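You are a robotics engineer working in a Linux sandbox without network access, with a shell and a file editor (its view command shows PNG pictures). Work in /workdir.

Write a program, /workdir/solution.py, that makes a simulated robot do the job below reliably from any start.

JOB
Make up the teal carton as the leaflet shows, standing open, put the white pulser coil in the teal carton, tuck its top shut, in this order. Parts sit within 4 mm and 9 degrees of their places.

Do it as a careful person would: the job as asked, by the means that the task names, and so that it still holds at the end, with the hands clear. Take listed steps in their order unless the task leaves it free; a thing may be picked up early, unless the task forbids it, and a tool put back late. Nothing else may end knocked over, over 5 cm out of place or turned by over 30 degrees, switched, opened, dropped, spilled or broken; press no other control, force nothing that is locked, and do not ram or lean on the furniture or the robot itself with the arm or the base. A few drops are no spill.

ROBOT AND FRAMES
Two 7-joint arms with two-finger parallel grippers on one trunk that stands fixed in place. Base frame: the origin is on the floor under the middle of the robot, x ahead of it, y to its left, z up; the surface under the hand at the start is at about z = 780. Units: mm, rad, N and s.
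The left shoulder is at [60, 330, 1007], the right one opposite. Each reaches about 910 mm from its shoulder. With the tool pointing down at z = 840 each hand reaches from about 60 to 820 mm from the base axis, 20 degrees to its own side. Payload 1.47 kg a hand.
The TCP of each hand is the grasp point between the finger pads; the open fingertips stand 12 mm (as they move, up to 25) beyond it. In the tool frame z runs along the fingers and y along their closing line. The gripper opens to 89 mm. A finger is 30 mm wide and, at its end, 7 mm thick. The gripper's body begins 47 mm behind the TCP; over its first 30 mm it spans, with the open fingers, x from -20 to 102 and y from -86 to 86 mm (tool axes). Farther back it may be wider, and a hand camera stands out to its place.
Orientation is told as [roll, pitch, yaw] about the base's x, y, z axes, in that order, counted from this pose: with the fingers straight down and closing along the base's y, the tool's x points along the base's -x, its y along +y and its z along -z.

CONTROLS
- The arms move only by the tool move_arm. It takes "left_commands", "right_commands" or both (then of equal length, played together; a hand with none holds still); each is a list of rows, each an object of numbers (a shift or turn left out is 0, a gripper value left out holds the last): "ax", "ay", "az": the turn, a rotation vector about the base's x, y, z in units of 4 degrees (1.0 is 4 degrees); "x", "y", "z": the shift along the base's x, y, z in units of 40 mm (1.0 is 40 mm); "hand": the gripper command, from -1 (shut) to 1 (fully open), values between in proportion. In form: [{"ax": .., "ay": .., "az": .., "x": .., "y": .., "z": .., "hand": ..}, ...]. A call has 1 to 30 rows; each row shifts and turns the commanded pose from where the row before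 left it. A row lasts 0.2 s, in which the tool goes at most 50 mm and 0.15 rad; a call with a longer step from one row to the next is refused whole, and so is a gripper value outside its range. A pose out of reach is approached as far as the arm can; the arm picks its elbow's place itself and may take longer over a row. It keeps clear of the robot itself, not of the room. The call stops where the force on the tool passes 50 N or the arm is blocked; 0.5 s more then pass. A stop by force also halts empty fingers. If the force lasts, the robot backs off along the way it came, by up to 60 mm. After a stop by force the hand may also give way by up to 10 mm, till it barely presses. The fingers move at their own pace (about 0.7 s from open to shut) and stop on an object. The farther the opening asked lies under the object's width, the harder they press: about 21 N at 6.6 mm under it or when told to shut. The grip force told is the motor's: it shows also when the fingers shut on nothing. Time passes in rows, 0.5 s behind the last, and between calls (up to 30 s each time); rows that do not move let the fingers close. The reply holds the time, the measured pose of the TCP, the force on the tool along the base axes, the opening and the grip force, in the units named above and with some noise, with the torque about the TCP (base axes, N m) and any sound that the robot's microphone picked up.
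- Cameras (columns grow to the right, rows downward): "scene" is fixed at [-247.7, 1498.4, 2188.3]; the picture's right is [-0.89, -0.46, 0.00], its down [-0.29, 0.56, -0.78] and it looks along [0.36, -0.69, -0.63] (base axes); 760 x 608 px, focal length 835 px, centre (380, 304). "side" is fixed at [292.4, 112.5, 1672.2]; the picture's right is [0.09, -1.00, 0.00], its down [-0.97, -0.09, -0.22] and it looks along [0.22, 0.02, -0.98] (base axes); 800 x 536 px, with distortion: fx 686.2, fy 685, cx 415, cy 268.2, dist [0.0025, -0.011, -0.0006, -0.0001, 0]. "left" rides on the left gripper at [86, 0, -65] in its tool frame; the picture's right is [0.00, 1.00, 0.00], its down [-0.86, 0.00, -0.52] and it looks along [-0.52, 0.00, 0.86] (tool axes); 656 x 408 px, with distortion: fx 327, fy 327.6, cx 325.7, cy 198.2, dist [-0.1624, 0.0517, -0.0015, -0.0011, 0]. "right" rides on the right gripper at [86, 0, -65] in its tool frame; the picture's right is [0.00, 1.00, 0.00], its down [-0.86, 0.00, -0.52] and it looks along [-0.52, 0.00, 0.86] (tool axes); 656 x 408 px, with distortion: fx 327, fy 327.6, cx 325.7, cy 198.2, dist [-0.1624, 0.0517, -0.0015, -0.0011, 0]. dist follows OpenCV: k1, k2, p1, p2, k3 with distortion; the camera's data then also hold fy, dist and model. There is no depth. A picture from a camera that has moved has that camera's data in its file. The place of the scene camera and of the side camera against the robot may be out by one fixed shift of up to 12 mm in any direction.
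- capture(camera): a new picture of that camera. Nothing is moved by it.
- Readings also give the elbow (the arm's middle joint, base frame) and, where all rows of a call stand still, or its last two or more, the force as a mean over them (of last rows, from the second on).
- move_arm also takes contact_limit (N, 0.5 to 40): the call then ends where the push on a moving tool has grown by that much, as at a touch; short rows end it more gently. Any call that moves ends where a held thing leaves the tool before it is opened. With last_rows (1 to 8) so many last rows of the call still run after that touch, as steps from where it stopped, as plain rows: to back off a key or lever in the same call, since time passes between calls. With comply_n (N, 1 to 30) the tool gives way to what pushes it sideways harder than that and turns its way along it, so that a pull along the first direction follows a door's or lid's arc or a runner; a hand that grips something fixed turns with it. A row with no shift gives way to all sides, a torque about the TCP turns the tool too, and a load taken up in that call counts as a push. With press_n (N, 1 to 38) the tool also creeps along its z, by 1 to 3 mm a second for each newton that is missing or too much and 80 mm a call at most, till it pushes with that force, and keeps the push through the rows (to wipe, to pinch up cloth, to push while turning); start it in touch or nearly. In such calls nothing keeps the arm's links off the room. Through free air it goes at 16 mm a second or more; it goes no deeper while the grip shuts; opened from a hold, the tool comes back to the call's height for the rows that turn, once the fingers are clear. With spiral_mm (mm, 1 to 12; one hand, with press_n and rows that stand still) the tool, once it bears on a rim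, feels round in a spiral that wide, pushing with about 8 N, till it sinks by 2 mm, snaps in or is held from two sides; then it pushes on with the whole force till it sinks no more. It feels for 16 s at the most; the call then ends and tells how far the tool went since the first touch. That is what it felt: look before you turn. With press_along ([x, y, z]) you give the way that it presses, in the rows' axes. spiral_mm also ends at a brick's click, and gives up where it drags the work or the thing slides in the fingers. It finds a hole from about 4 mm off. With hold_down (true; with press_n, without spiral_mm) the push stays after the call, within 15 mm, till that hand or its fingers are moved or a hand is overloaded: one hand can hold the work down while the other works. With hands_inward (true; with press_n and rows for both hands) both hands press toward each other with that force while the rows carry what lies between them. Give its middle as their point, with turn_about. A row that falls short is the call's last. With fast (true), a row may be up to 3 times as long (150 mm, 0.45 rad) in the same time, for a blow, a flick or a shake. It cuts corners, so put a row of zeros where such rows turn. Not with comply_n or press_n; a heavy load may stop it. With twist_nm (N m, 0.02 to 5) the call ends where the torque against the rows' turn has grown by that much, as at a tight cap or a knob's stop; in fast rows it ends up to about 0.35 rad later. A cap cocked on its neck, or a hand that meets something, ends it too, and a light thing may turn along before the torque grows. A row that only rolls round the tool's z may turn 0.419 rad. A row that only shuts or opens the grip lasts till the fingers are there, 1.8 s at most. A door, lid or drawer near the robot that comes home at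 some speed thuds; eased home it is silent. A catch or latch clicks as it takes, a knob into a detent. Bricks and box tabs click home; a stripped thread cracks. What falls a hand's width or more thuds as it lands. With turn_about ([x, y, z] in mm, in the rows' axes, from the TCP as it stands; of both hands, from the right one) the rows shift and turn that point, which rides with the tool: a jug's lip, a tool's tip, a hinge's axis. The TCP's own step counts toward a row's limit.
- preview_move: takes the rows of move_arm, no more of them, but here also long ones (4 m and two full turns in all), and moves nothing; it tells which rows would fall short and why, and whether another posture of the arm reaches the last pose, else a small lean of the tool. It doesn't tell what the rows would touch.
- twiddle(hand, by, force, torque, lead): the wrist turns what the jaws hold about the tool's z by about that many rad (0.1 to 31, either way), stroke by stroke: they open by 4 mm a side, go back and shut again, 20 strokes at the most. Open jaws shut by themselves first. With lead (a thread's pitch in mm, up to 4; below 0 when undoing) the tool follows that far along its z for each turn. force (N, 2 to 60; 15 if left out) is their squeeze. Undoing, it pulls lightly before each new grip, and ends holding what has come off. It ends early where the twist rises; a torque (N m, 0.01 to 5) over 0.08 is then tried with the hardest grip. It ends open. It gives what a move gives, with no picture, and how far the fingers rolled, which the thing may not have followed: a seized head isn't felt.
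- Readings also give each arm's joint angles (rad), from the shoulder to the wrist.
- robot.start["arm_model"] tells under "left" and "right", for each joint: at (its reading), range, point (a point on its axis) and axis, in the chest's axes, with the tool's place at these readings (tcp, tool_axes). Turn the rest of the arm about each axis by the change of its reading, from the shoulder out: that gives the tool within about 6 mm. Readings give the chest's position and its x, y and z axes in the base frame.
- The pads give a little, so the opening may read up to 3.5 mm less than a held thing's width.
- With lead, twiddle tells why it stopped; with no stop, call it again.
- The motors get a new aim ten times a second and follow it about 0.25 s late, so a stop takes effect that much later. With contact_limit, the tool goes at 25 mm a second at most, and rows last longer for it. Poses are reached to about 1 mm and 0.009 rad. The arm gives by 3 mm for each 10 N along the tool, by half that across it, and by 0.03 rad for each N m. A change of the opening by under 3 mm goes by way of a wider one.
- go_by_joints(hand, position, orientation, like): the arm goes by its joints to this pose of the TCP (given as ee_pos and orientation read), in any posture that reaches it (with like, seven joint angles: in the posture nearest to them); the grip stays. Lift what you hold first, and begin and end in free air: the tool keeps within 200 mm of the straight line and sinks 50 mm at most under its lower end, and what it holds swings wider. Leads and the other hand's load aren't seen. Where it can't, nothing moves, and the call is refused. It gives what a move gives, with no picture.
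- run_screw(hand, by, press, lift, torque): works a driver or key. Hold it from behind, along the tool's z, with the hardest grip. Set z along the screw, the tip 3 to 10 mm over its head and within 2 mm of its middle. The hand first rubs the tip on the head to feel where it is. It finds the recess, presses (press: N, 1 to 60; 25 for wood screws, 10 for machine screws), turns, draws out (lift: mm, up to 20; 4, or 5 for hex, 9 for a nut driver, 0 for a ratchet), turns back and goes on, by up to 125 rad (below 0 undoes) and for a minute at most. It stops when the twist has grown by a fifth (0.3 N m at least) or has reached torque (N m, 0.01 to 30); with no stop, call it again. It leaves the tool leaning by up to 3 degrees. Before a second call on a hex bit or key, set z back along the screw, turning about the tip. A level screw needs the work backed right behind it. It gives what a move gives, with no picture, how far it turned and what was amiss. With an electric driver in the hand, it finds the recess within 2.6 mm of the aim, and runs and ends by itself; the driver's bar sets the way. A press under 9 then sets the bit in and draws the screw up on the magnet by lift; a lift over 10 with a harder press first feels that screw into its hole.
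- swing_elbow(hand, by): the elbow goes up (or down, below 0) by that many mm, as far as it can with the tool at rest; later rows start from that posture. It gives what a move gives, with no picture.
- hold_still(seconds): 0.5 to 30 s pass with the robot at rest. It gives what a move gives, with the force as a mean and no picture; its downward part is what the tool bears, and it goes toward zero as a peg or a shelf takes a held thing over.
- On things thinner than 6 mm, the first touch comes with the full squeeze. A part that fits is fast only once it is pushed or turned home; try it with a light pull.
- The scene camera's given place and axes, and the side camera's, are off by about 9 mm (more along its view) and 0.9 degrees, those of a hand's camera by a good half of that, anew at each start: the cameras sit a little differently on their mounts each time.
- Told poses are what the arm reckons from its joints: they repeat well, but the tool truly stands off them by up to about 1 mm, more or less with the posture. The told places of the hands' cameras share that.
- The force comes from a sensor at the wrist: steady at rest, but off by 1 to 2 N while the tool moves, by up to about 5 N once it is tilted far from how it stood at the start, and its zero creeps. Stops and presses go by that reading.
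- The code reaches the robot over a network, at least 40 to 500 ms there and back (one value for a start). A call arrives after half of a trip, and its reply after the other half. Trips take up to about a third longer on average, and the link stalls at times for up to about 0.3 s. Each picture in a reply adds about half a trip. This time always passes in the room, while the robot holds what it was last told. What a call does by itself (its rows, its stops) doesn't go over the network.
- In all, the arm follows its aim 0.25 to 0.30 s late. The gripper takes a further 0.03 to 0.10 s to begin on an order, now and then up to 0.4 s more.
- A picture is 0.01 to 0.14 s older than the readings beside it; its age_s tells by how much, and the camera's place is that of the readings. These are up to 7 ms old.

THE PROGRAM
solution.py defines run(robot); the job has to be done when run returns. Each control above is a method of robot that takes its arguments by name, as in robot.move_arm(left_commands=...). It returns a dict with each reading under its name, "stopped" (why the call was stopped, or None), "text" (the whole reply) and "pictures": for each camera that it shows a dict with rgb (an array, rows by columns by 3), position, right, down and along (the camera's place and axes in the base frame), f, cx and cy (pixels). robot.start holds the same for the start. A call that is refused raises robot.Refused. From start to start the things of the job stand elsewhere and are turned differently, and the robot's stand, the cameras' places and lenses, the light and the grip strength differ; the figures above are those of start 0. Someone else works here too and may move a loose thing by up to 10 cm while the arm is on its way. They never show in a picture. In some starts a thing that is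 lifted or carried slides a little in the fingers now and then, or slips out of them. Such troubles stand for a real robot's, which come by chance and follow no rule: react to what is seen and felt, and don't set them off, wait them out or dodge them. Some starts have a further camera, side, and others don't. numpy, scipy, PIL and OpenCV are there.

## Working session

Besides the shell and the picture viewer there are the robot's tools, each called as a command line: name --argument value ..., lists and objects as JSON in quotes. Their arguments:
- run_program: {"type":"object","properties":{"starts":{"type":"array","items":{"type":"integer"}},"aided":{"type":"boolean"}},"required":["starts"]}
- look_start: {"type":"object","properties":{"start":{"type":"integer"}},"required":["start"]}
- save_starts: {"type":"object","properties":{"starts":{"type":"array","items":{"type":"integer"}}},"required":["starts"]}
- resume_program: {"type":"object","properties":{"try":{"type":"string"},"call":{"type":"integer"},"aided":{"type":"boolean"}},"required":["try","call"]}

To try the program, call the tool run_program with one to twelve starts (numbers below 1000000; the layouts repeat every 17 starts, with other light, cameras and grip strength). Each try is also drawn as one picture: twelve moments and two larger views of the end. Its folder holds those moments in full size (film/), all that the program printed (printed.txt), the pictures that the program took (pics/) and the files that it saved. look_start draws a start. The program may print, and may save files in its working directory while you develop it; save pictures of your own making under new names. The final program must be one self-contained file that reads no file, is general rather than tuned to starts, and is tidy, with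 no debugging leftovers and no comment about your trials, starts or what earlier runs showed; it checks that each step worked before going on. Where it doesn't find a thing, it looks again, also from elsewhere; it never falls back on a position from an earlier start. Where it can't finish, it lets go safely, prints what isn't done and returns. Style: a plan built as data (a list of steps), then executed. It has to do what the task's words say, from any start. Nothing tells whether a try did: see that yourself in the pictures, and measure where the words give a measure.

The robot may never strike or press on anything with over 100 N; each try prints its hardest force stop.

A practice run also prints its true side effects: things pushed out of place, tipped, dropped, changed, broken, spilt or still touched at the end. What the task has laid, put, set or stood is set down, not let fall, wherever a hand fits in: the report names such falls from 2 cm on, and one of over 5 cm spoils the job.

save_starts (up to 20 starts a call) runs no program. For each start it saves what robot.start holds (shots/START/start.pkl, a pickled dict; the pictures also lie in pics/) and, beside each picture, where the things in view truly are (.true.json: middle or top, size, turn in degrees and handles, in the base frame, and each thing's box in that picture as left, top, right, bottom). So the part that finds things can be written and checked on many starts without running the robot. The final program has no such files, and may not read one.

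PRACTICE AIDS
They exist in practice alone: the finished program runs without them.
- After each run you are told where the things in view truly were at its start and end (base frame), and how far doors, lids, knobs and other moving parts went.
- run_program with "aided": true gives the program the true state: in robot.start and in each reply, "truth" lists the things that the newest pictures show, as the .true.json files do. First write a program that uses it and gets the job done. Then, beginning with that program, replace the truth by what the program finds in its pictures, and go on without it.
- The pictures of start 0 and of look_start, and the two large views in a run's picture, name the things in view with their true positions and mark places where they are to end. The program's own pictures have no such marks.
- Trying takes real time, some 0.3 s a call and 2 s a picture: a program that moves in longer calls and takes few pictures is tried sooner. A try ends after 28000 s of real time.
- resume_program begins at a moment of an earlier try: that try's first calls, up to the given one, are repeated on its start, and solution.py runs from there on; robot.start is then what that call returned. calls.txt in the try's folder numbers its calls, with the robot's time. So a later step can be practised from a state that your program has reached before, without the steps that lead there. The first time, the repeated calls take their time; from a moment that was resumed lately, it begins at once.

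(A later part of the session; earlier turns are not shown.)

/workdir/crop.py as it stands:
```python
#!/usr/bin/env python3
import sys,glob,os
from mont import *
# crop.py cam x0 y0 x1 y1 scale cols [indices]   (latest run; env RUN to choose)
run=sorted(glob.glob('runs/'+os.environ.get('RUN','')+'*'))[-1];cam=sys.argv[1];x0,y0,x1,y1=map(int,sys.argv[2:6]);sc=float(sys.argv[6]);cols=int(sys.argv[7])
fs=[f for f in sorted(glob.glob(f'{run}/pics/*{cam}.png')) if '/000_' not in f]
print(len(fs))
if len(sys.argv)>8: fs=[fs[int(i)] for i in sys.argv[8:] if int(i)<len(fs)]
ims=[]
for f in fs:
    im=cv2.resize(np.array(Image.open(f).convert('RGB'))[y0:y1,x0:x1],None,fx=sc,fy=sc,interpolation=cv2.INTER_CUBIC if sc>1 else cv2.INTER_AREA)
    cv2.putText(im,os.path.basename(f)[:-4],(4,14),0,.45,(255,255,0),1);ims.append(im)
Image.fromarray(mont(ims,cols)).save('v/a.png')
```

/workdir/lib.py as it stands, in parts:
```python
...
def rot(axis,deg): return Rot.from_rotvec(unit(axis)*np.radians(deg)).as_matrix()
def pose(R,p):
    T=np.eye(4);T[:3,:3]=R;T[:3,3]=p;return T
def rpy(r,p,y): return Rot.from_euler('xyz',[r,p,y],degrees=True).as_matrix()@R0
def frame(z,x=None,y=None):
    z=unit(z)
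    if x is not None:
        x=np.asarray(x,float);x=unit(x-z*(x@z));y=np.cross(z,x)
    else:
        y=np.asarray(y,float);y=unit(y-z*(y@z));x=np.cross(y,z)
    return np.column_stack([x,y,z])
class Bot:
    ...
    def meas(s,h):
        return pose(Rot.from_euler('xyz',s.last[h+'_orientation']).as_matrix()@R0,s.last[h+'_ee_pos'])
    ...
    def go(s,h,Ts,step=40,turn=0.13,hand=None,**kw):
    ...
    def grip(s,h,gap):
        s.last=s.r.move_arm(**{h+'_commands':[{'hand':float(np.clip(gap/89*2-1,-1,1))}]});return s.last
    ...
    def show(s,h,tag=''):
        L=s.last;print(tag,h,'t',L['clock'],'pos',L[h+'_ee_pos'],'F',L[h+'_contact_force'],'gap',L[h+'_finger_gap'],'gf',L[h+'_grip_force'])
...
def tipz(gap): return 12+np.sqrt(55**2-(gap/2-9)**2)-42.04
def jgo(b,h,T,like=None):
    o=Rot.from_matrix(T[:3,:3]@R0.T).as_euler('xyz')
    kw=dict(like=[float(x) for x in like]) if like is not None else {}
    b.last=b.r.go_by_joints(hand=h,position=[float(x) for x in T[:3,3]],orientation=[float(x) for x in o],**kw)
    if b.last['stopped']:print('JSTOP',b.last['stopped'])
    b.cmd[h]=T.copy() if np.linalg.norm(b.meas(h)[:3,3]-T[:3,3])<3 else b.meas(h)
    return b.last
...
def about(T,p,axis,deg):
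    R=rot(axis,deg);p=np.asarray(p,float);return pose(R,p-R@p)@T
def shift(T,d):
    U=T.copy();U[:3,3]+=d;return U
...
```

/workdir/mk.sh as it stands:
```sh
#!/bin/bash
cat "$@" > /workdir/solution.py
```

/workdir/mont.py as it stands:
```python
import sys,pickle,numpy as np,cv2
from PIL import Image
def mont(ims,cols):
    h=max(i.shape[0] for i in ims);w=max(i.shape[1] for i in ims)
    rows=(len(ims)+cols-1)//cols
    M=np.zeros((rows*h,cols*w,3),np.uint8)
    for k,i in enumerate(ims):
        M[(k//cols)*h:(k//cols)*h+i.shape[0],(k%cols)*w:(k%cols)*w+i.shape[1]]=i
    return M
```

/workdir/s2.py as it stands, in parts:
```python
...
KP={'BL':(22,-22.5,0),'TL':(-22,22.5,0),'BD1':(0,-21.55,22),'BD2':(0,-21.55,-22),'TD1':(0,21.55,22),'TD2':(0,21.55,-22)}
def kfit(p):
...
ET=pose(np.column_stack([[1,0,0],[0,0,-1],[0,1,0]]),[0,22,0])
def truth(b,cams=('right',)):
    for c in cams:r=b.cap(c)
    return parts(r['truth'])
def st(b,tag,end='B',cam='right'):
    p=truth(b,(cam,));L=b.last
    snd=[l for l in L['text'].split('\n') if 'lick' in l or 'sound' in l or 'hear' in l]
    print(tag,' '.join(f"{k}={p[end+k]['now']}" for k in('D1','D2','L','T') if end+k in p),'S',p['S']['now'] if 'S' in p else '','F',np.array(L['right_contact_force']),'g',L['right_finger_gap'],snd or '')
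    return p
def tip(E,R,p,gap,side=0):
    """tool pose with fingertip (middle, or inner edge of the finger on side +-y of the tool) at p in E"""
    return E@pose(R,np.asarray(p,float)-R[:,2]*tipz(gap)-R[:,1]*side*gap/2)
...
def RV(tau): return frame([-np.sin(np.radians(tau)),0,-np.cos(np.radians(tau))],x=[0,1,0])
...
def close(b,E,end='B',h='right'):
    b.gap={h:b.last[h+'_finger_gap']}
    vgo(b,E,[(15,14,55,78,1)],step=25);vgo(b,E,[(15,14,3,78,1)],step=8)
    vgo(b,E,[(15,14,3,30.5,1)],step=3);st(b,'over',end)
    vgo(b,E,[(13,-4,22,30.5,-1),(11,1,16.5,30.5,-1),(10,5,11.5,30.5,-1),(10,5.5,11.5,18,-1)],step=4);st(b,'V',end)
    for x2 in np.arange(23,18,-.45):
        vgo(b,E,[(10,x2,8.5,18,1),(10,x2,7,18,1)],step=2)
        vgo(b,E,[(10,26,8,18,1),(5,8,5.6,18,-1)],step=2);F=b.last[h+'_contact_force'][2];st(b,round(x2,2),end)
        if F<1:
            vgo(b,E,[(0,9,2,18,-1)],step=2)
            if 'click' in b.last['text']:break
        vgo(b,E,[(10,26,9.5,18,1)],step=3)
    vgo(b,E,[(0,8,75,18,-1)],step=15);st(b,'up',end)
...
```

resume_program --try "023_start10" --call 122 --aided true

```text
start 10: the program ran to its end; ended at 256 s after 39 calls; force stops 0; side effects: teal carton is still touched; teal carton  back is still touched; picture: runs/025_start10/film.png
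truly, at the start (base frame, mm): white pulser coil middle [540.0, 52.0, 790.0], turned 23.0 degrees; teal carton top [554.0, 163.0, 819.0], turned 170.0 degrees; back box flap middle [565.0, -244.0, 915.0], turned to -18.0 degrees (shut 90.0, open -18.0); top lid middle [522.0, 235.0, 802.0], turned to 0.0 degrees (shut 90.0, open 0.0); top tuck middle [527.0, 262.0, 802.0], turned to 0.0 degrees (shut 90.0, open 0.0); carton panel middle [514.0, 191.0, 802.0], turned to 6.0 degrees (shut 0.0, open 90.0); side panel middle [514.0, 191.0, 799.0], turned to 6.0 degrees (shut 0.0, open 90.0); bottom label-side dust flap middle [507.0, 160.0, 799.0], turned to -0.0 degrees (shut 90.0, open 0.0); top far-side dust flap middle [562.0, 215.0, 800.0], turned to 0.0 degrees (shut 90.0, open 0.0); carton panel middle [558.0, 183.0, 800.0], turned to 6.0 degrees (shut 0.0, open 90.0); blank rest middle [539.0, 187.0, 789.0], turned -100.0 degrees; bottom far-side dust flap middle [553.0, 151.0, 799.0], turned to 0.0 degrees (shut 90.0, open 0.0); bottom tuck middle [544.0, 112.0, 796.0], turned to -0.0 degrees (shut 90.0, open 0.0); bottom lid middle [549.0, 140.0, 796.0], turned to -0.0 degrees (shut 90.0, open 0.0); left box flap middle [456.0, -330.0, 912.0], turned to -18.0 degrees (shut 90.0, open -18.0); sealed carton middle [495.0, -283.0, 850.0], turned 0.0 degrees
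truly, at the end (base frame, mm): teal carton middle [419.0, 277.0, 1028.0], turned -78.0 degrees; white pulser coil middle [541.0, 52.0, 790.0], turned 23.0 degrees; carton panel middle [436.0, 303.0, 1029.0], turned to 89.7 degrees (shut 0.0, open 90.0); bottom far-side dust flap middle [438.0, 292.0, 1007.0], turned to 89.3 degrees (shut 90.0, open 0.0); top far-side dust flap middle [437.0, 303.0, 1061.0], turned to 0.0 degrees (shut 90.0, open 0.0); carton panel middle [463.0, 286.0, 1029.0], turned to 89.7 degrees (shut 0.0, open 90.0); bottom lid middle [441.0, 282.0, 1006.0], turned to 90.0 degrees (shut 90.0, open 0.0); bottom tuck middle [461.0, 286.0, 1013.0], turned to 102.8 degrees (shut 90.0, open 0.0); bottom label-side dust flap middle [445.0, 271.0, 1008.0], turned to 99.9 degrees (shut 90.0, open 0.0); side panel middle [446.0, 260.0, 1028.0], turned to 89.7 degrees (shut 0.0, open 90.0); top label-side dust flap middle [445.0, 259.0, 1061.0], turned to -0.0 degrees (shut 90.0, open 0.0); top lid middle [474.0, 288.0, 1070.0], turned to -30.6 degrees (shut 90.0, open 0.0); top tuck middle [479.0, 289.0, 1093.0], turned to 81.9 degrees (shut 90.0, open 0.0); blank rest middle [539.0, 187.0, 789.0], turned -100.0 degrees; carton leaflet middle [741.0, 43.0, 913.0], turned -88.0 degrees; back box flap middle [565.0, -244.0, 915.0], turned to -18.0 degrees (shut 90.0, open -18.0)
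truly, parts that move: back box flap turns from 90 (shut) to -18 (open) degrees: -18 at the start, -18 to -18 on the way, -18 at the end; top lid turns from 90 (shut) to 0 (open) degrees: 0 at the start, -59.4 to 0.3 on the way, -30.6 at the end; top tuck turns from 90 (shut) to 0 (open) degrees: 0 at the start, 0 to 81.9 on the way, 81.9 at the end; carton panel turns from 0 (shut) to 90 (open) degrees: 6 at the start, 6 to 6 on the way, 6 at the end; side panel turns from 0 (shut) to 90 (open) degrees: 6 at the start, 6 to 90.2 on the way, 89.7 at the end; bottom label-side dust flap turns from 90 (shut) to 0 (open) degrees: -0 at the start, -0 to 100 on the way, 99.9 at the end; top far-side dust flap turns from 90 (shut) to 0 (open) degrees: 0 at the start, 0 to 0 on the way, 0 at the end; carton panel turns from 0 (shut) to 90 (open) degrees: 6 at the start, 6 to 6 on the way, 6 at the end
[1.038, -0.328, -0.391, 2.096, -0.421, 0.904, 2.187]
[0.583, 0.321, 0.122, 1.536, -0.04, 1.286, 0.311]
[0.284, 0.686, 0.496, 1.56, -0.368, 0.988, -1.08]
793 right t 227.9 pos [540.0, 51.6, 817.9] F [0.2, 0.3, 0.1] gap 22.7 gf 5.6
coil [540.0, 52.0, 790.0] 23.0 0
786 right t 233.0 pos [540.2, 52.0, 811.8] F [0.3, 0.4, -0.1] gap 23.2 gf 6.6
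coil [540.0, 52.0, 790.0] 23.0 0
781.5 right t 237.4 pos [540.4, 52.3, 807.2] F [0.3, 0.4, 1.0] gap 22.7 gf 6.2
coil [540.0, 52.0, 790.0] 23.0 0
797 right t 245.8 pos [540.1, 52.6, 823.6] F [-0.4, 0.0, 2.7] gap 14.4 gf 0.1
coil [540.0, 52.0, 790.0] 23.0 0
794 right t 250.3 pos [540.7, 52.2, 820.1] F [0.5, 0.4, 0.3] gap 24.0 gf 19.4
coil [541.0, 52.0, 790.0] 23.0 0
791 right t 254.3 pos [540.9, 52.2, 817.0] F [0.2, 0.5, 0.4] gap 24.0 gf 16.9
coil [541.0, 52.0, 790.0] 23.0 0
```

```bash
cd /workdir && ./crop.py right 228 100 428 300 2.4 3 0 1 2 3 4 5
```

```text
12
```

View /workdir/v/a.png

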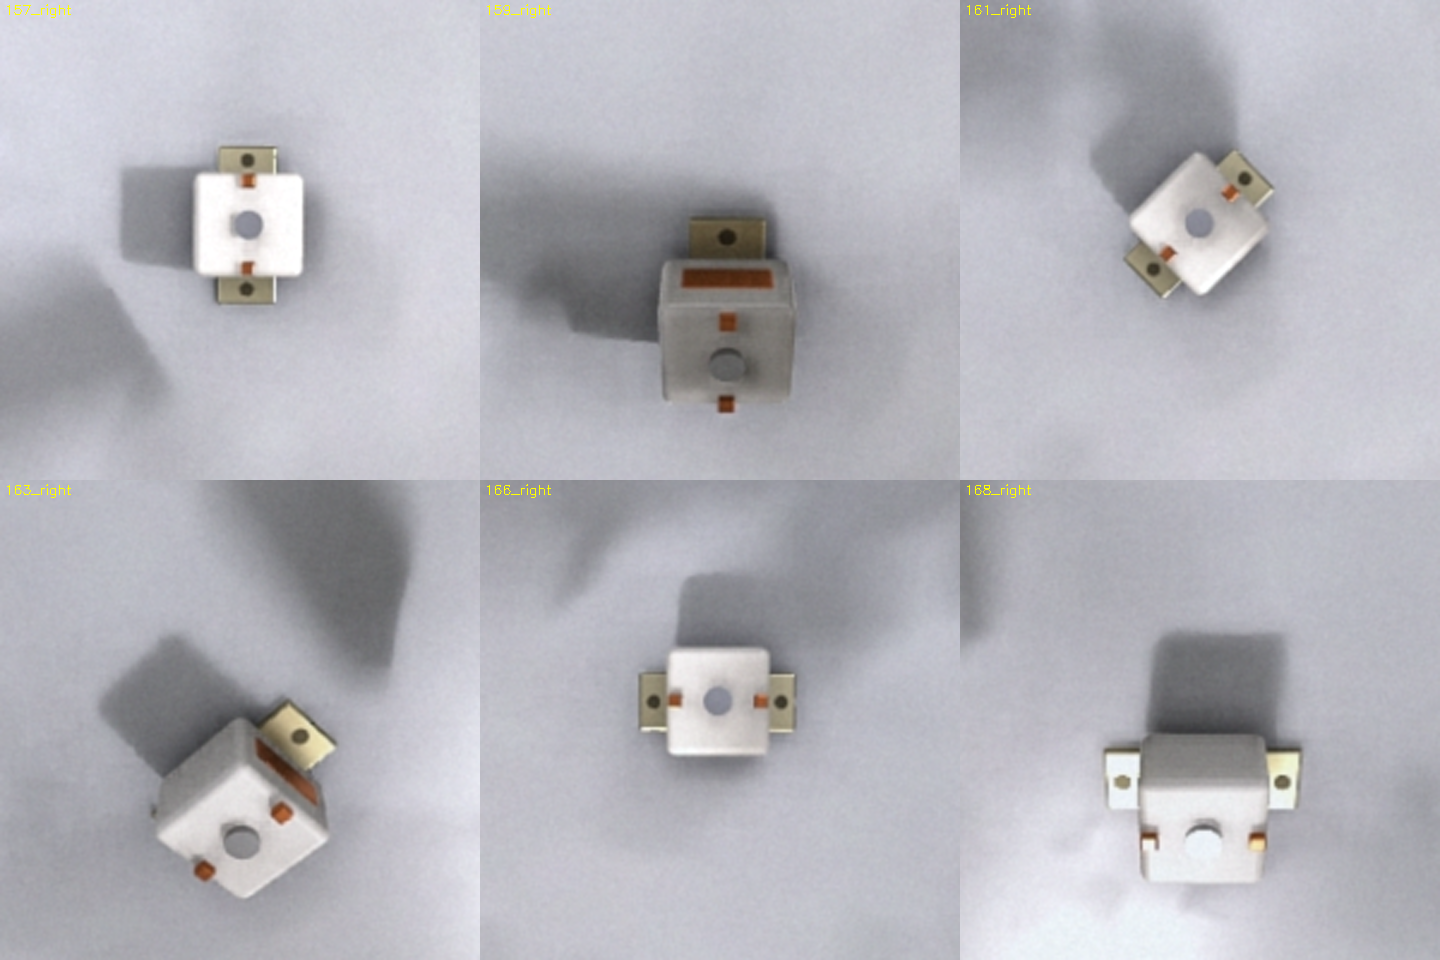

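```bash
cd /workdir
cat > exp.py <<'EOF'
def coil(b,cam='right'):
    p=truth(b,(cam,));c=p.get('coil')
    print('coil',c and (c['centre'],c['yaw'],c['tilt']),'K',kfit(p)[:3,3] if sum(k in p for k in KP)>2 else None);return c
def run(robot):
    b=Bot(robot)
    b.go('left',shift(b.cmd['left'],[-30,220,80]))
    K=kfit(truth(b,('left',)));b.HK=np.linalg.inv(K)@b.meas('left');print('HK',b.HK[:3,3],np.degrees(np.arcsin(b.HK[1,2])))
    def Rg(y):return rpy(0,0,y)
    b.go('right',pose(Rg(23+90),[540,52,900]),hand=50/44.5-1);print(b.last['right_joint angles'])
    b.go('right',pose(Rg(23+90),[540,52,792.5+tipz(23)]),step=15);b.grip('right',17);b.show('right')
    b.go('right',[shift(b.cmd['right'],[0,0,100]),shift(b.cmd['right'],[-60,-200,200])]);coil(b)
    Ks=pose(rot([0,0,1],12)@np.column_stack([[-1,0,0],[0,0,1],[0,1,0]]),(475,-20,802.5))
    ed=(Ks@[0,-22.5,-22,1])[:3];T=about(Ks@b.HK,ed,-Ks[:3,0],6);print('pitch',np.degrees(np.arcsin(T[2,2])))
    b.go('left',[shift(T,[0,0,100]),shift(T,[0,0,8])])
    b.go('left',shift(T,[0,0,-3]),step=2,contact_limit=2.5);b.show('left');print(b.last['left_moment']);coil(b,'left')
    b.grip('left',62);coil(b,'left')
    T=b.cmd['left'];b.go('left',[shift(T,-T[:3,2]*60),shift(T,-T[:3,2]*60+[-30,120,120])]);coil(b,'left')
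    b.go('right',tip(Ks@ET,RV(0),[0,0,110],23));E=kfit(truth(b))@ET;print(E[:3,3],E[:3,0])
    b.go('right',tip(E,RV(0),[0,0,20],23),step=20)
    for z in (10,0,-4,-8,-10,-12,-14,-16,-19,-22,-25,-27,-28,-29):
        b.go('right',tip(E,RV(0),[0,0,z],23),step=3);b.show('right',z)
        if np.linalg.norm(b.last['right_contact_force'])>4:break
    coil(b)
EOF
./mk.sh lib.py s1.py s2.py exp.py
```

```text
(no output)
```

resume_program --try "023_start10" --call 122 --aided true

```text
start 10: the program ran to its end; ended at 241 s after 24 calls; force stops 0; side effects: white coil is still touched; teal carton is still touched; teal carton  back is still touched; picture: runs/026_start10/film.png
truly, at the start (base frame, mm): white pulser coil middle [540.0, 52.0, 790.0], turned 23.0 degrees; teal carton top [554.0, 163.0, 819.0], turned 170.0 degrees; back box flap middle [565.0, -244.0, 915.0], turned to -18.0 degrees (shut 90.0, open -18.0); top lid middle [522.0, 235.0, 802.0], turned to 0.0 degrees (shut 90.0, open 0.0); top tuck middle [527.0, 262.0, 802.0], turned to 0.0 degrees (shut 90.0, open 0.0); carton panel middle [514.0, 191.0, 802.0], turned to 6.0 degrees (shut 0.0, open 90.0); side panel middle [514.0, 191.0, 799.0], turned to 6.0 degrees (shut 0.0, open 90.0); bottom label-side dust flap middle [507.0, 160.0, 799.0], turned to -0.0 degrees (shut 90.0, open 0.0); top far-side dust flap middle [562.0, 215.0, 800.0], turned to 0.0 degrees (shut 90.0, open 0.0); carton panel middle [558.0, 183.0, 800.0], turned to 6.0 degrees (shut 0.0, open 90.0); blank rest middle [539.0, 187.0, 789.0], turned -100.0 degrees; bottom far-side dust flap middle [553.0, 151.0, 799.0], turned to 0.0 degrees (shut 90.0, open 0.0); bottom tuck middle [544.0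, 112.0, 796.0], turned to -0.0 degrees (shut 90.0, open 0.0); bottom lid middle [549.0, 140.0, 796.0], turned to -0.0 degrees (shut 90.0, open 0.0); left box flap middle [456.0, -330.0, 912.0], turned to -18.0 degrees (shut 90.0, open -18.0); sealed carton middle [495.0, -283.0, 850.0], turned 0.0 degrees
truly, at the end (base frame, mm): teal carton middle [458.0, -24.0, 803.0], turned -79.0 degrees; white pulser coil middle [478.0, -21.0, 811.0], turned 11.0 degrees; teal carton top [480.0, -20.0, 782.0], turned -79.0 degrees; top label-side dust flap middle [483.0, -42.0, 835.0], turned to -0.0 degrees (shut 90.0, open 0.0); top far-side dust flap middle [477.0, 3.0, 835.0], turned to 0.0 degrees (shut 90.0, open 0.0); top lid middle [514.0, -13.0, 843.0], turned to -33.6 degrees (shut 90.0, open 0.0); side panel middle [484.0, -42.0, 803.0], turned to 89.4 degrees (shut 0.0, open 90.0); carton panel middle [475.0, 2.0, 803.0], turned to 89.4 degrees (shut 0.0, open 90.0); carton panel middle [502.0, -16.0, 803.0], turned to 89.4 degrees (shut 0.0, open 90.0); top tuck middle [520.0, -12.0, 866.0], turned to 81.8 degrees (shut 90.0, open 0.0); bottom label-side dust flap middle [483.0, -31.0, 783.0], turned to 99.9 degrees (shut 90.0, open 0.0); bottom lid middle [480.0, -20.0, 780.0], turned to 90.0 degrees (shut 90.0, open 0.0); blank rest middle [539.0, 187.0, 789.0], turned -100.0 degrees; back box flap middle [565.0, -244.0, 915.0], turned to -18.0 degrees (shut 90.0, open -18.0); sealed carton middle [495.0, -283.0, 850.0], turned 0.0 degrees; carton leaflet middle [741.0, 43.0, 913.0], turned -88.0 degrees
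truly, parts that move: back box flap turns from 90 (shut) to -18 (open) degrees: -18 at the start, -18 to -18 on the way, -18 at the end; top lid turns from 90 (shut) to 0 (open) degrees: 0 at the start, -34.1 to 0 on the way, -33.6 at the end; top tuck turns from 90 (shut) to 0 (open) degrees: 0 at the start, 0 to 81.8 on the way, 81.8 at the end; carton panel turns from 0 (shut) to 90 (open) degrees: 6 at the start, 6 to 6 on the way, 6 at the end; side panel turns from 0 (shut) to 90 (open) degrees: 6 at the start, 6 to 89.9 on the way, 89.4 at the end; bottom label-side dust flap turns from 90 (shut) to 0 (open) degrees: -0 at the start, -0 to 100 on the way, 99.9 at the end; top far-side dust flap turns from 90 (shut) to 0 (open) degrees: 0 at the start, 0 to 0 on the way, 0 at the end; carton panel turns from 0 (shut) to 90 (open) degrees: 6 at the start, 6 to 6 on the way, 6 at the end
HK [ 1.1  3.9 17.5] -15.051677461534958
[0.929, 0.569, -0.339, 1.482, 0.194, 1.124, 1.723]
 right t 213.4 pos [541.5, 51.2, 818.7] F [-0.1, 0.1, 1.9] gap 22.7 gf 13.2
coil ([481.0, -146.0, 989.0], 23.0, 0) K [ 441.3  281.5 1028.5]
pitch -21.051673194364216
STOP left stopped in row 6 (left hand): the force on the tool changed by as much as was asked; the commanded pose now lies on the row's line, as far along as the tool got
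 left t 222.7 pos [471.3, -6.1, 810.9] F [0.0, 0.1, 0.4] gap 45.6 gf 12.8
[-0.08, -0.02, 0.04]
coil ([481.0, -146.0, 989.0], 23.0, 0) K [476.2 -22.5 805.3]
coil ([481.0, -146.0, 989.0], 23.0, 0) K [476.  -21.3 803.5]
coil ([481.0, -146.0, 989.0], 23.0, 0) K [476.1 -21.4 803.5]
[476.  -21.3 825.5] [-1.  -0.2  0. ]
10 right t 234.1 pos [477.3, -22.7, 861.2] F [0.4, 0.4, -0.3] gap 22.1 gf 11.4
0 right t 235.8 pos [477.5, -22.7, 851.3] F [0.2, 0.4, -0.3] gap 22.1 gf 11.3
-4 right t 237.1 pos [477.1, -22.4, 847.2] F [0.3, 0.5, -0.3] gap 22.1 gf 10.9
-8 right t 238.3 pos [477.4, -22.5, 843.3] F [0.4, 0.2, -0.2] gap 22.1 gf 11.7
-10 right t 239.4 pos [477.5, -22.3, 842.9] F [-0.5, -0.1, 3.0] gap 22.1 gf 10.6
off right 4.9 []
-12 right t 240.4 pos [478.0, -22.2, 842.8] F [-1.8, -1.1, 6.9] gap 22.1 gf 11.2
coil ([478.0, -21.0, 811.0], 11.0, 0) K [479.5 -19.7 802.5]
```

```bash
cd /workdir && tail -12 runs/026_start10/calls.txt; cat > exp.py <<'EOF'
def coil(b,cam='right'):
    p=truth(b,(cam,));c=p.get('coil')
    print('coil',c and (c['centre'],c['yaw'],c['tilt']),'K',kfit(p)[:3,3] if sum(k in p for k in KP)>2 else None);return c
def run(robot):
    b=Bot(robot)
    E=kfit(truth(b))@ET
    b.go('right',tip(E,RV(0),[0,0,-7.5],23),step=3);b.show('right');coil(b)
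    b.grip('right',26.5);b.show('right');print(b.last['text'][-200:]);coil(b)
    b.go('right',tip(E,RV(0),[0,0,70],23),step=10);coil(b)
    Rd=frame([0,0,-1],x=[-1,0,0])
    b.go('right',tip(E,Rd,[3,0,70],58),hand=58/44.5-1);print(b.last['right_joint angles'])
    b.go('right',tip(E,Rd,[3,0,9],58),step=15);coil(b)
    b.grip('right',8);st(b,'pinched','T');coil(b)
    b.go('right',[tip(E,Rd,[3,0,2],8),tip(E,Rd,[3,0,-2.5],8)],step=4);st(b,'pressed','T')
    b.r.hold_still(seconds=3)
    b.go('right',tip(E,Rd,[3,0,75],8),step=15);st(b,'up','T');coil(b)
    b.go('right',tip(E,RV(0),[0,25,130],78),hand=78/44.5-1)
    E=kfit(truth(b))@ET
    s,c=np.sin(np.radians(22)),np.cos(np.radians(22))
    H=tip(E,frame([0,c,-s],x=[0,s,c]),[0,2,-27],45.6);print('H',H[:3,3])
    b.go('left',[shift(H,-H[:3,2]*70+[0,0,60]),shift(H,-H[:3,2]*70)],hand=64/44.5-1);b.cmd['left']=b.meas('left')
    b.go('left',H,step=10);b.show('left');b.grip('left',39);b.show('left');coil(b)
    E=kfit(truth(b))@ET;b.cmd['right']=b.meas('right')
    close(b,E,'T');coil(b)
    b.grip('left',62);T=b.cmd['left'];b.go('left',[shift(T,-T[:3,2]*60),shift(T,-T[:3,2]*60+[-30,120,120])]);coil(b,'left')
EOF
python3 - <<'EOF'
s=open('/workdir/s2.py').read()
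s=s.replace("""F=b.last[h+'_contact_force'][2];st(b,round(x2,2),end)
""","""F=b.last[h+'_contact_force'][2];st(b,round(x2,2),end)
        if 'click' in b.last['text']:break
""")
open('/workdir/s2.py','w').write(s)
EOF
./mk.sh lib.py s1.py s2.py exp.py
```

```text
135 227.2 s move_arm
136 227.5 s capture
137 230.1 s move_arm
138 230.4 s capture
139 232.5 s move_arm
140 234.1 s move_arm
141 235.8 s move_arm
142 237.1 s move_arm
143 238.3 s move_arm
144 239.4 s move_arm
145 240.4 s move_arm
146 240.8 s capture
```

resume_program --try "026_start10" --call 142 --aided true

```text
start 10: the program ran to its end; ended at 381 s after 98 calls; force stops 1, the hardest at 60 N; side effects: none; picture: runs/027_start10/film.png
truly, at the start (base frame, mm): white pulser coil middle [540.0, 52.0, 790.0], turned 23.0 degrees; teal carton top [554.0, 163.0, 819.0], turned 170.0 degrees; back box flap middle [565.0, -244.0, 915.0], turned to -18.0 degrees (shut 90.0, open -18.0); top lid middle [522.0, 235.0, 802.0], turned to 0.0 degrees (shut 90.0, open 0.0); top tuck middle [527.0, 262.0, 802.0], turned to 0.0 degrees (shut 90.0, open 0.0); carton panel middle [514.0, 191.0, 802.0], turned to 6.0 degrees (shut 0.0, open 90.0); side panel middle [514.0, 191.0, 799.0], turned to 6.0 degrees (shut 0.0, open 90.0); bottom label-side dust flap middle [507.0, 160.0, 799.0], turned to -0.0 degrees (shut 90.0, open 0.0); top far-side dust flap middle [562.0, 215.0, 800.0], turned to 0.0 degrees (shut 90.0, open 0.0); carton panel middle [558.0, 183.0, 800.0], turned to 6.0 degrees (shut 0.0, open 90.0); blank rest middle [539.0, 187.0, 789.0], turned -100.0 degrees; bottom far-side dust flap middle [553.0, 151.0, 799.0], turned to 0.0 degrees (shut 90.0, open 0.0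); bottom tuck middle [544.0, 112.0, 796.0], turned to -0.0 degrees (shut 90.0, open 0.0); bottom lid middle [549.0, 140.0, 796.0], turned to -0.0 degrees (shut 90.0, open 0.0); left box flap middle [456.0, -330.0, 912.0], turned to -18.0 degrees (shut 90.0, open -18.0); sealed carton middle [495.0, -283.0, 850.0], turned 0.0 degrees
truly, at the end (base frame, mm): teal carton middle [526.0, -56.0, 803.0], turned -89.0 degrees; white pulser coil middle [479.0, -75.0, 790.0], turned 17.0 degrees; teal carton top [505.0, -34.0, 803.0], turned -89.0 degrees; back box flap middle [565.0, -244.0, 915.0], turned to -18.0 degrees (shut 90.0, open -18.0); carton panel middle [525.0, -34.0, 825.0], turned to 90.2 degrees (shut 0.0, open 90.0); top far-side dust flap middle [558.0, -32.0, 825.0], turned to -0.0 degrees (shut 90.0, open 0.0); bottom far-side dust flap middle [503.0, -36.0, 814.0], turned to 89.3 degrees (shut 90.0, open 0.0); bottom lid middle [503.0, -34.0, 803.0], turned to 90.0 degrees (shut 90.0, open 0.0); carton panel middle [525.0, -11.0, 803.0], turned to 90.2 degrees (shut 0.0, open 90.0); bottom label-side dust flap middle [505.0, -33.0, 792.0], turned to 99.6 degrees (shut 90.0, open 0.0); top lid middle [569.0, -11.0, 803.0], turned to 3.1 degrees (shut 90.0, open 0.0); top tuck middle [591.0, -19.0, 803.0], turned to 81.8 degrees (shut 90.0, open 0.0); side panel middle [525.0, -34.0, 780.0], turned to 90.2 degrees (shut 0.0, open 90.0); top label-side dust flap middle [558.0, -34.0, 781.0], turned to 1.1 degrees (shut 90.0, open 0.0); sealed carton middle [542.0, -283.0, 850.0], turned 0.0 degrees; sealed carton middle [495.0, -283.0, 850.0], turned 0.0 degrees
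truly, parts that move: back box flap turns from 90 (shut) to -18 (open) degrees: -18 at the start, -18 to -18 on the way, -18 at the end; top lid turns from 90 (shut) to 0 (open) degrees: 0 at the start, -66 to 4.5 on the way, 3.1 at the end; top tuck turns from 90 (shut) to 0 (open) degrees: 0 at the start, 0 to 81.8 on the way, 81.8 at the end; carton panel turns from 0 (shut) to 90 (open) degrees: 6 at the start, 6 to 6 on the way, 6 at the end; side panel turns from 0 (shut) to 90 (open) degrees: 6 at the start, 6 to 91.6 on the way, 90.2 at the end; bottom label-side dust flap turns from 90 (shut) to 0 (open) degrees: -0 at the start, -0 to 100 on the way, 99.6 at the end; top far-side dust flap turns from 90 (shut) to 0 (open) degrees: 0 at the start, -0.2 to 0 on the way, -0 at the end; carton panel turns from 0 (shut) to 90 (open) degrees: 6 at the start, 6 to 6 on the way, 6 at the end
 right t 239.5 pos [476.2, -21.1, 843.2] F [0.3, 0.2, 0.3] gap 16.3 gf 0.1
coil ([479.0, -75.0, 790.0], 17.0, 0) K [476.3 -21.  803.5]
 right t 241.2 pos [476.2, -21.2, 843.2] F [0.2, 0.3, 0.2] gap 25.9 gf 0.1
ight_elbow: [158.0, -225.2, 1267.9]
right joints allow a turn about the tool's z of: [1.745, -5.236]
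chest position: [0.2, -0.0, 1007.0]
chest axes: [[1.0, 0.0, 0.0], [0.0, 1.0, 0.0], [0.0, 0.0, 1.0]]
coil ([479.0, -75.0, 790.0], 17.0, 0) K [478.8 -20.7 803.5]
coil ([479.0, -75.0, 790.0], 17.0, 0) K [479.5 -20.  879.7]
[0.782, 0.204, -0.15, 1.939, 0.035, 1.004, 0.435]
coil ([479.0, -75.0, 790.0], 17.0, 0) K [529.3 -36.3 803. ]
pinched D1=-0.2 D2=0.1 L=-42.4 T=81.8 S 91.6 F [0.4 0.4 0.1] g 8.8 
coil ([479.0, -75.0, 790.0], 17.0, 0) K [529.3 -36.3 803. ]
pressed D1=-0.2 D2=0.1 L=-42.4 T=81.8 S 91.6 F [0.5 0.3 0.1] g 8.8 
up D1=-0.2 D2=0.1 L=-42.4 T=81.8 S 91.6 F [ 0.2  0.1 -0.3] g 8.8 
coil ([479.0, -75.0, 790.0], 17.0, 0) K [529.3 -36.3 803. ]
H [533.  -36.1 822.5]
STOP left stopped in row 15 (left hand): the force on the tool passed its limit at 60 N (the readings are from after the stop) (hand on the other arm); the commanded pose is now the measured one
 left t 273.2 pos [535.0, -34.6, 824.9] F [0.6, 0.0, -0.2] gap 61.1 gf 0.1
 left t 275.2 pos [534.5, -33.8, 825.6] F [-0.1, 0.3, 0.2] gap 45.6 gf 12.8
coil ([479.0, -75.0, 790.0], 17.0, 0) K [525.5 -33.5 803. ]
over D1=-0.2 D2=1.1 L=4.1 T=81.8 S 90.1 F [0.4 0.4 0.2] g 30.1 
V D1=-0.1 D2=1.1 L=3.9 T=81.8 S 90.1 F [0.5 0.3 0.1] g 17.6 
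23.0 D1=-0.1 D2=1.1 L=3.7 T=81.8 S 90.1 F [0.5 0.1 0.2] g 17.6 
22.55 D1=-0.1 D2=1.1 L=3.4 T=81.8 S 90.1 F [0.4 0.4 0.3] g 17.6 
22.1 D1=-0.1 D2=1.1 L=3.1 T=81.8 S 90.1 F [0.6 0.2 0.1] g 17.6 
21.65 D1=-0.1 D2=1.1 L=2.8 T=81.8 S 90.1 F [0.4 0.2 0.1] g 17.6 
21.2 D1=-0.1 D2=1.1 L=2.6 T=81.8 S 90.2 F [0.4 0.1 0. ] g 17.6 
20.75 D1=-0.1 D2=1.1 L=2.3 T=81.8 S 90.2 F [0.4 0.  0.1] g 17.6 
20.3 D1=-0.1 D2=1.1 L=2.2 T=81.8 S 90.2 F [0.3 0.2 0.2] g 17.6 
19.85 D1=-0.1 D2=1.1 L=2.3 T=81.8 S 90.2 F [0.3 0.3 0.1] g 17.6 
19.4 D1=-0.1 D2=1.1 L=2.5 T=81.8 S 90.2 F [0.4 0.2 0.1] g 17.6 
18.95 D1=-0.1 D2=1.1 L=2.7 T=81.8 S 90.2 F [0.5 0.2 0.1] g 17.6 
18.5 D1=-0.1 D2=1.1 L=2.9 T=81.8 S 90.2 F [0.4 0.1 0.2] g 17.6 
18.05 D1=-0.0 D2=1.1 L=3.0 T=81.8 S 90.2 F [0.5 0.1 0.2] g 17.6 
up D1=-0.0 D2=1.1 L=3.1 T=81.8 S 90.2 F [0.2 0.1 0.1] g 17.6 
coil ([479.0, -75.0, 790.0], 17.0, 0) K [525.5 -33.7 803. ]
coil ([479.0, -75.0, 790.0], 17.0, 0) K [525.5 -33.8 803. ]
```

```bash
cd /workdir && ls runs/027_start10/pics/*.png | head -12; ./crop.py right 178 130 528 400 1.4 3 0 1 2 3 4 5; grep -n "" runs/027_start10/calls.txt | sed -n 122,150p | tr '\n' ';'
```

```text
runs/027_start10/pics/177_right.png
runs/027_start10/pics/179_right.png
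runs/027_start10/pics/181_right.png
runs/027_start10/pics/184_right.png
runs/027_start10/pics/187_right.png
runs/027_start10/pics/189_right.png
runs/027_start10/pics/190_right.png
runs/027_start10/pics/192_right.png
runs/027_start10/pics/196_right.png
runs/027_start10/pics/197_right.png
runs/027_start10/pics/199_right.png
runs/027_start10/pics/204_right.png
29
122:122 202.8 s move_arm;123:123 204.8 s move_arm;124:124 205.2 s capture;125:125 208.4 s move_arm;126:126 210.6 s move_arm;127:127 213.4 s move_arm;128:128 216.8 s move_arm;129:129 217.1 s capture;130:130 220.6 s move_arm;131:131 222.7 s move_arm;132:132 223.0 s capture;133:133 224.4 s move_arm;134:134 224.7 s capture;135:135 227.2 s move_arm;136:136 227.5 s capture;137:137 230.0 s move_arm;138:138 230.4 s capture;139:139 233.2 s move_arm;140:140 234.8 s move_arm;141:141 236.5 s move_arm;142:142 237.8 s move_arm;143:143 238.1 s capture;144:144 239.5 s move_arm;145:145 239.8 s capture;146:146 241.2 s move_arm;147:147 241.6 s capture;148:148 244.2 s move_arm;149:149 244.5 s capture;150:150 248.1 s move_arm;
```

View /workdir/v/a.png

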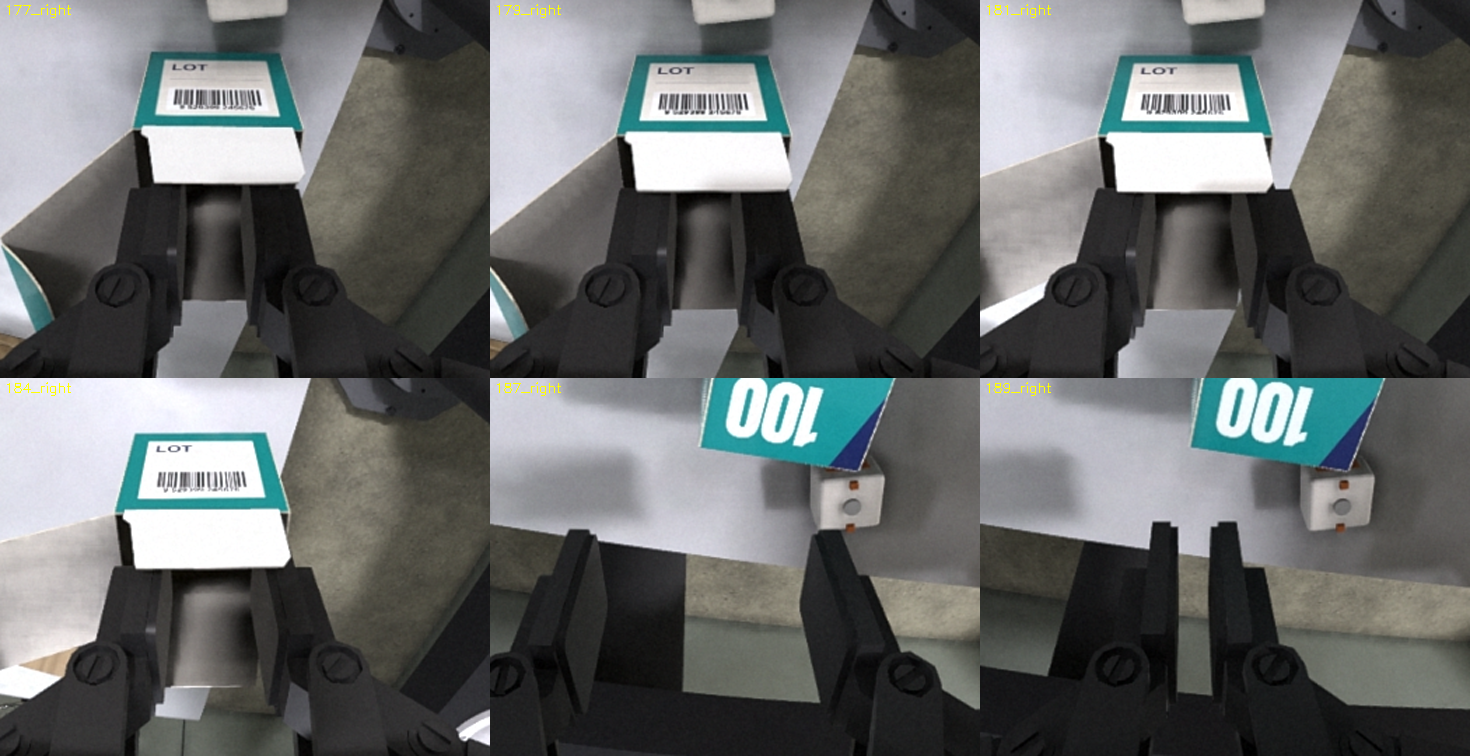

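```bash
cd /workdir
cat > exp.py <<'EOF'
def run(robot):
    b=Bot(robot);h='right'
    b.go('left',shift(b.cmd['left'],[-50,150,50]))
    jgo(b,h,pose(rpy(0,0,180),[480,-20,1020]),[0.7,0.2,0,1.6,0,1.3,.5])
    c=truth(b).get('coil') or truth(b,('scene',)).get('coil')
    for k in range(3):
        p=np.array(c['centre']);y=(c['yaw']+90-90)%180+90;y=y if y<200 else y-180
        R=rpy(0,0,y+90 if y<110 else y-90)
        b.go(h,pose(R,[p[0],p[1],880]),hand=55/44.5-1);c=truth(b).get('coil') or truth(b,('scene',)).get('coil')
        if np.linalg.norm(np.array(c['centre'])-p)<3:break
        print('moved',p,c['centre'],c['yaw'])
    b.cmd[h]=b.meas(h)
    b.go(h,pose(R,[p[0],p[1],785+tipz(23)]),step=15);b.grip(h,15)
    off=None
    def chk(tag):
        nonlocal off
        c=truth(b).get('coil')
        if not c:print(tag,'unseen',b.last[h+'_finger_gap']);return
        o=(np.linalg.inv(b.meas(h))@np.r_[c['centre'],1])[:3]
        if off is None or np.linalg.norm(o-off)>1.5 or c['tilt']>2:print(tag,b.last['clock'],o,'tilt',c['tilt'],'gap',b.last[h+'_finger_gap'],b.last[h+'_grip_force'],b.last[h+'_contact_force']);off=o
    chk('grip')
    T=b.cmd[h];b.go(h,shift(T,[0,0,60]));chk('lift');print('weight',robot.hold_still(seconds=2)[h+'_contact_force'])
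    for i in range(5):
        b.go(h,pose(R,[500,-80,890]));chk(f'a{i}')
        robot.hold_still(seconds=4);chk(f'h{i}')
        b.go(h,pose(rot([0,0,1],30)@R,[480,60,900]));chk(f'b{i}')
        if b.last[h+'_finger_gap']<18:break
EOF
./mk.sh lib.py s1.py s2.py exp.py
```

```text
(no output)
```

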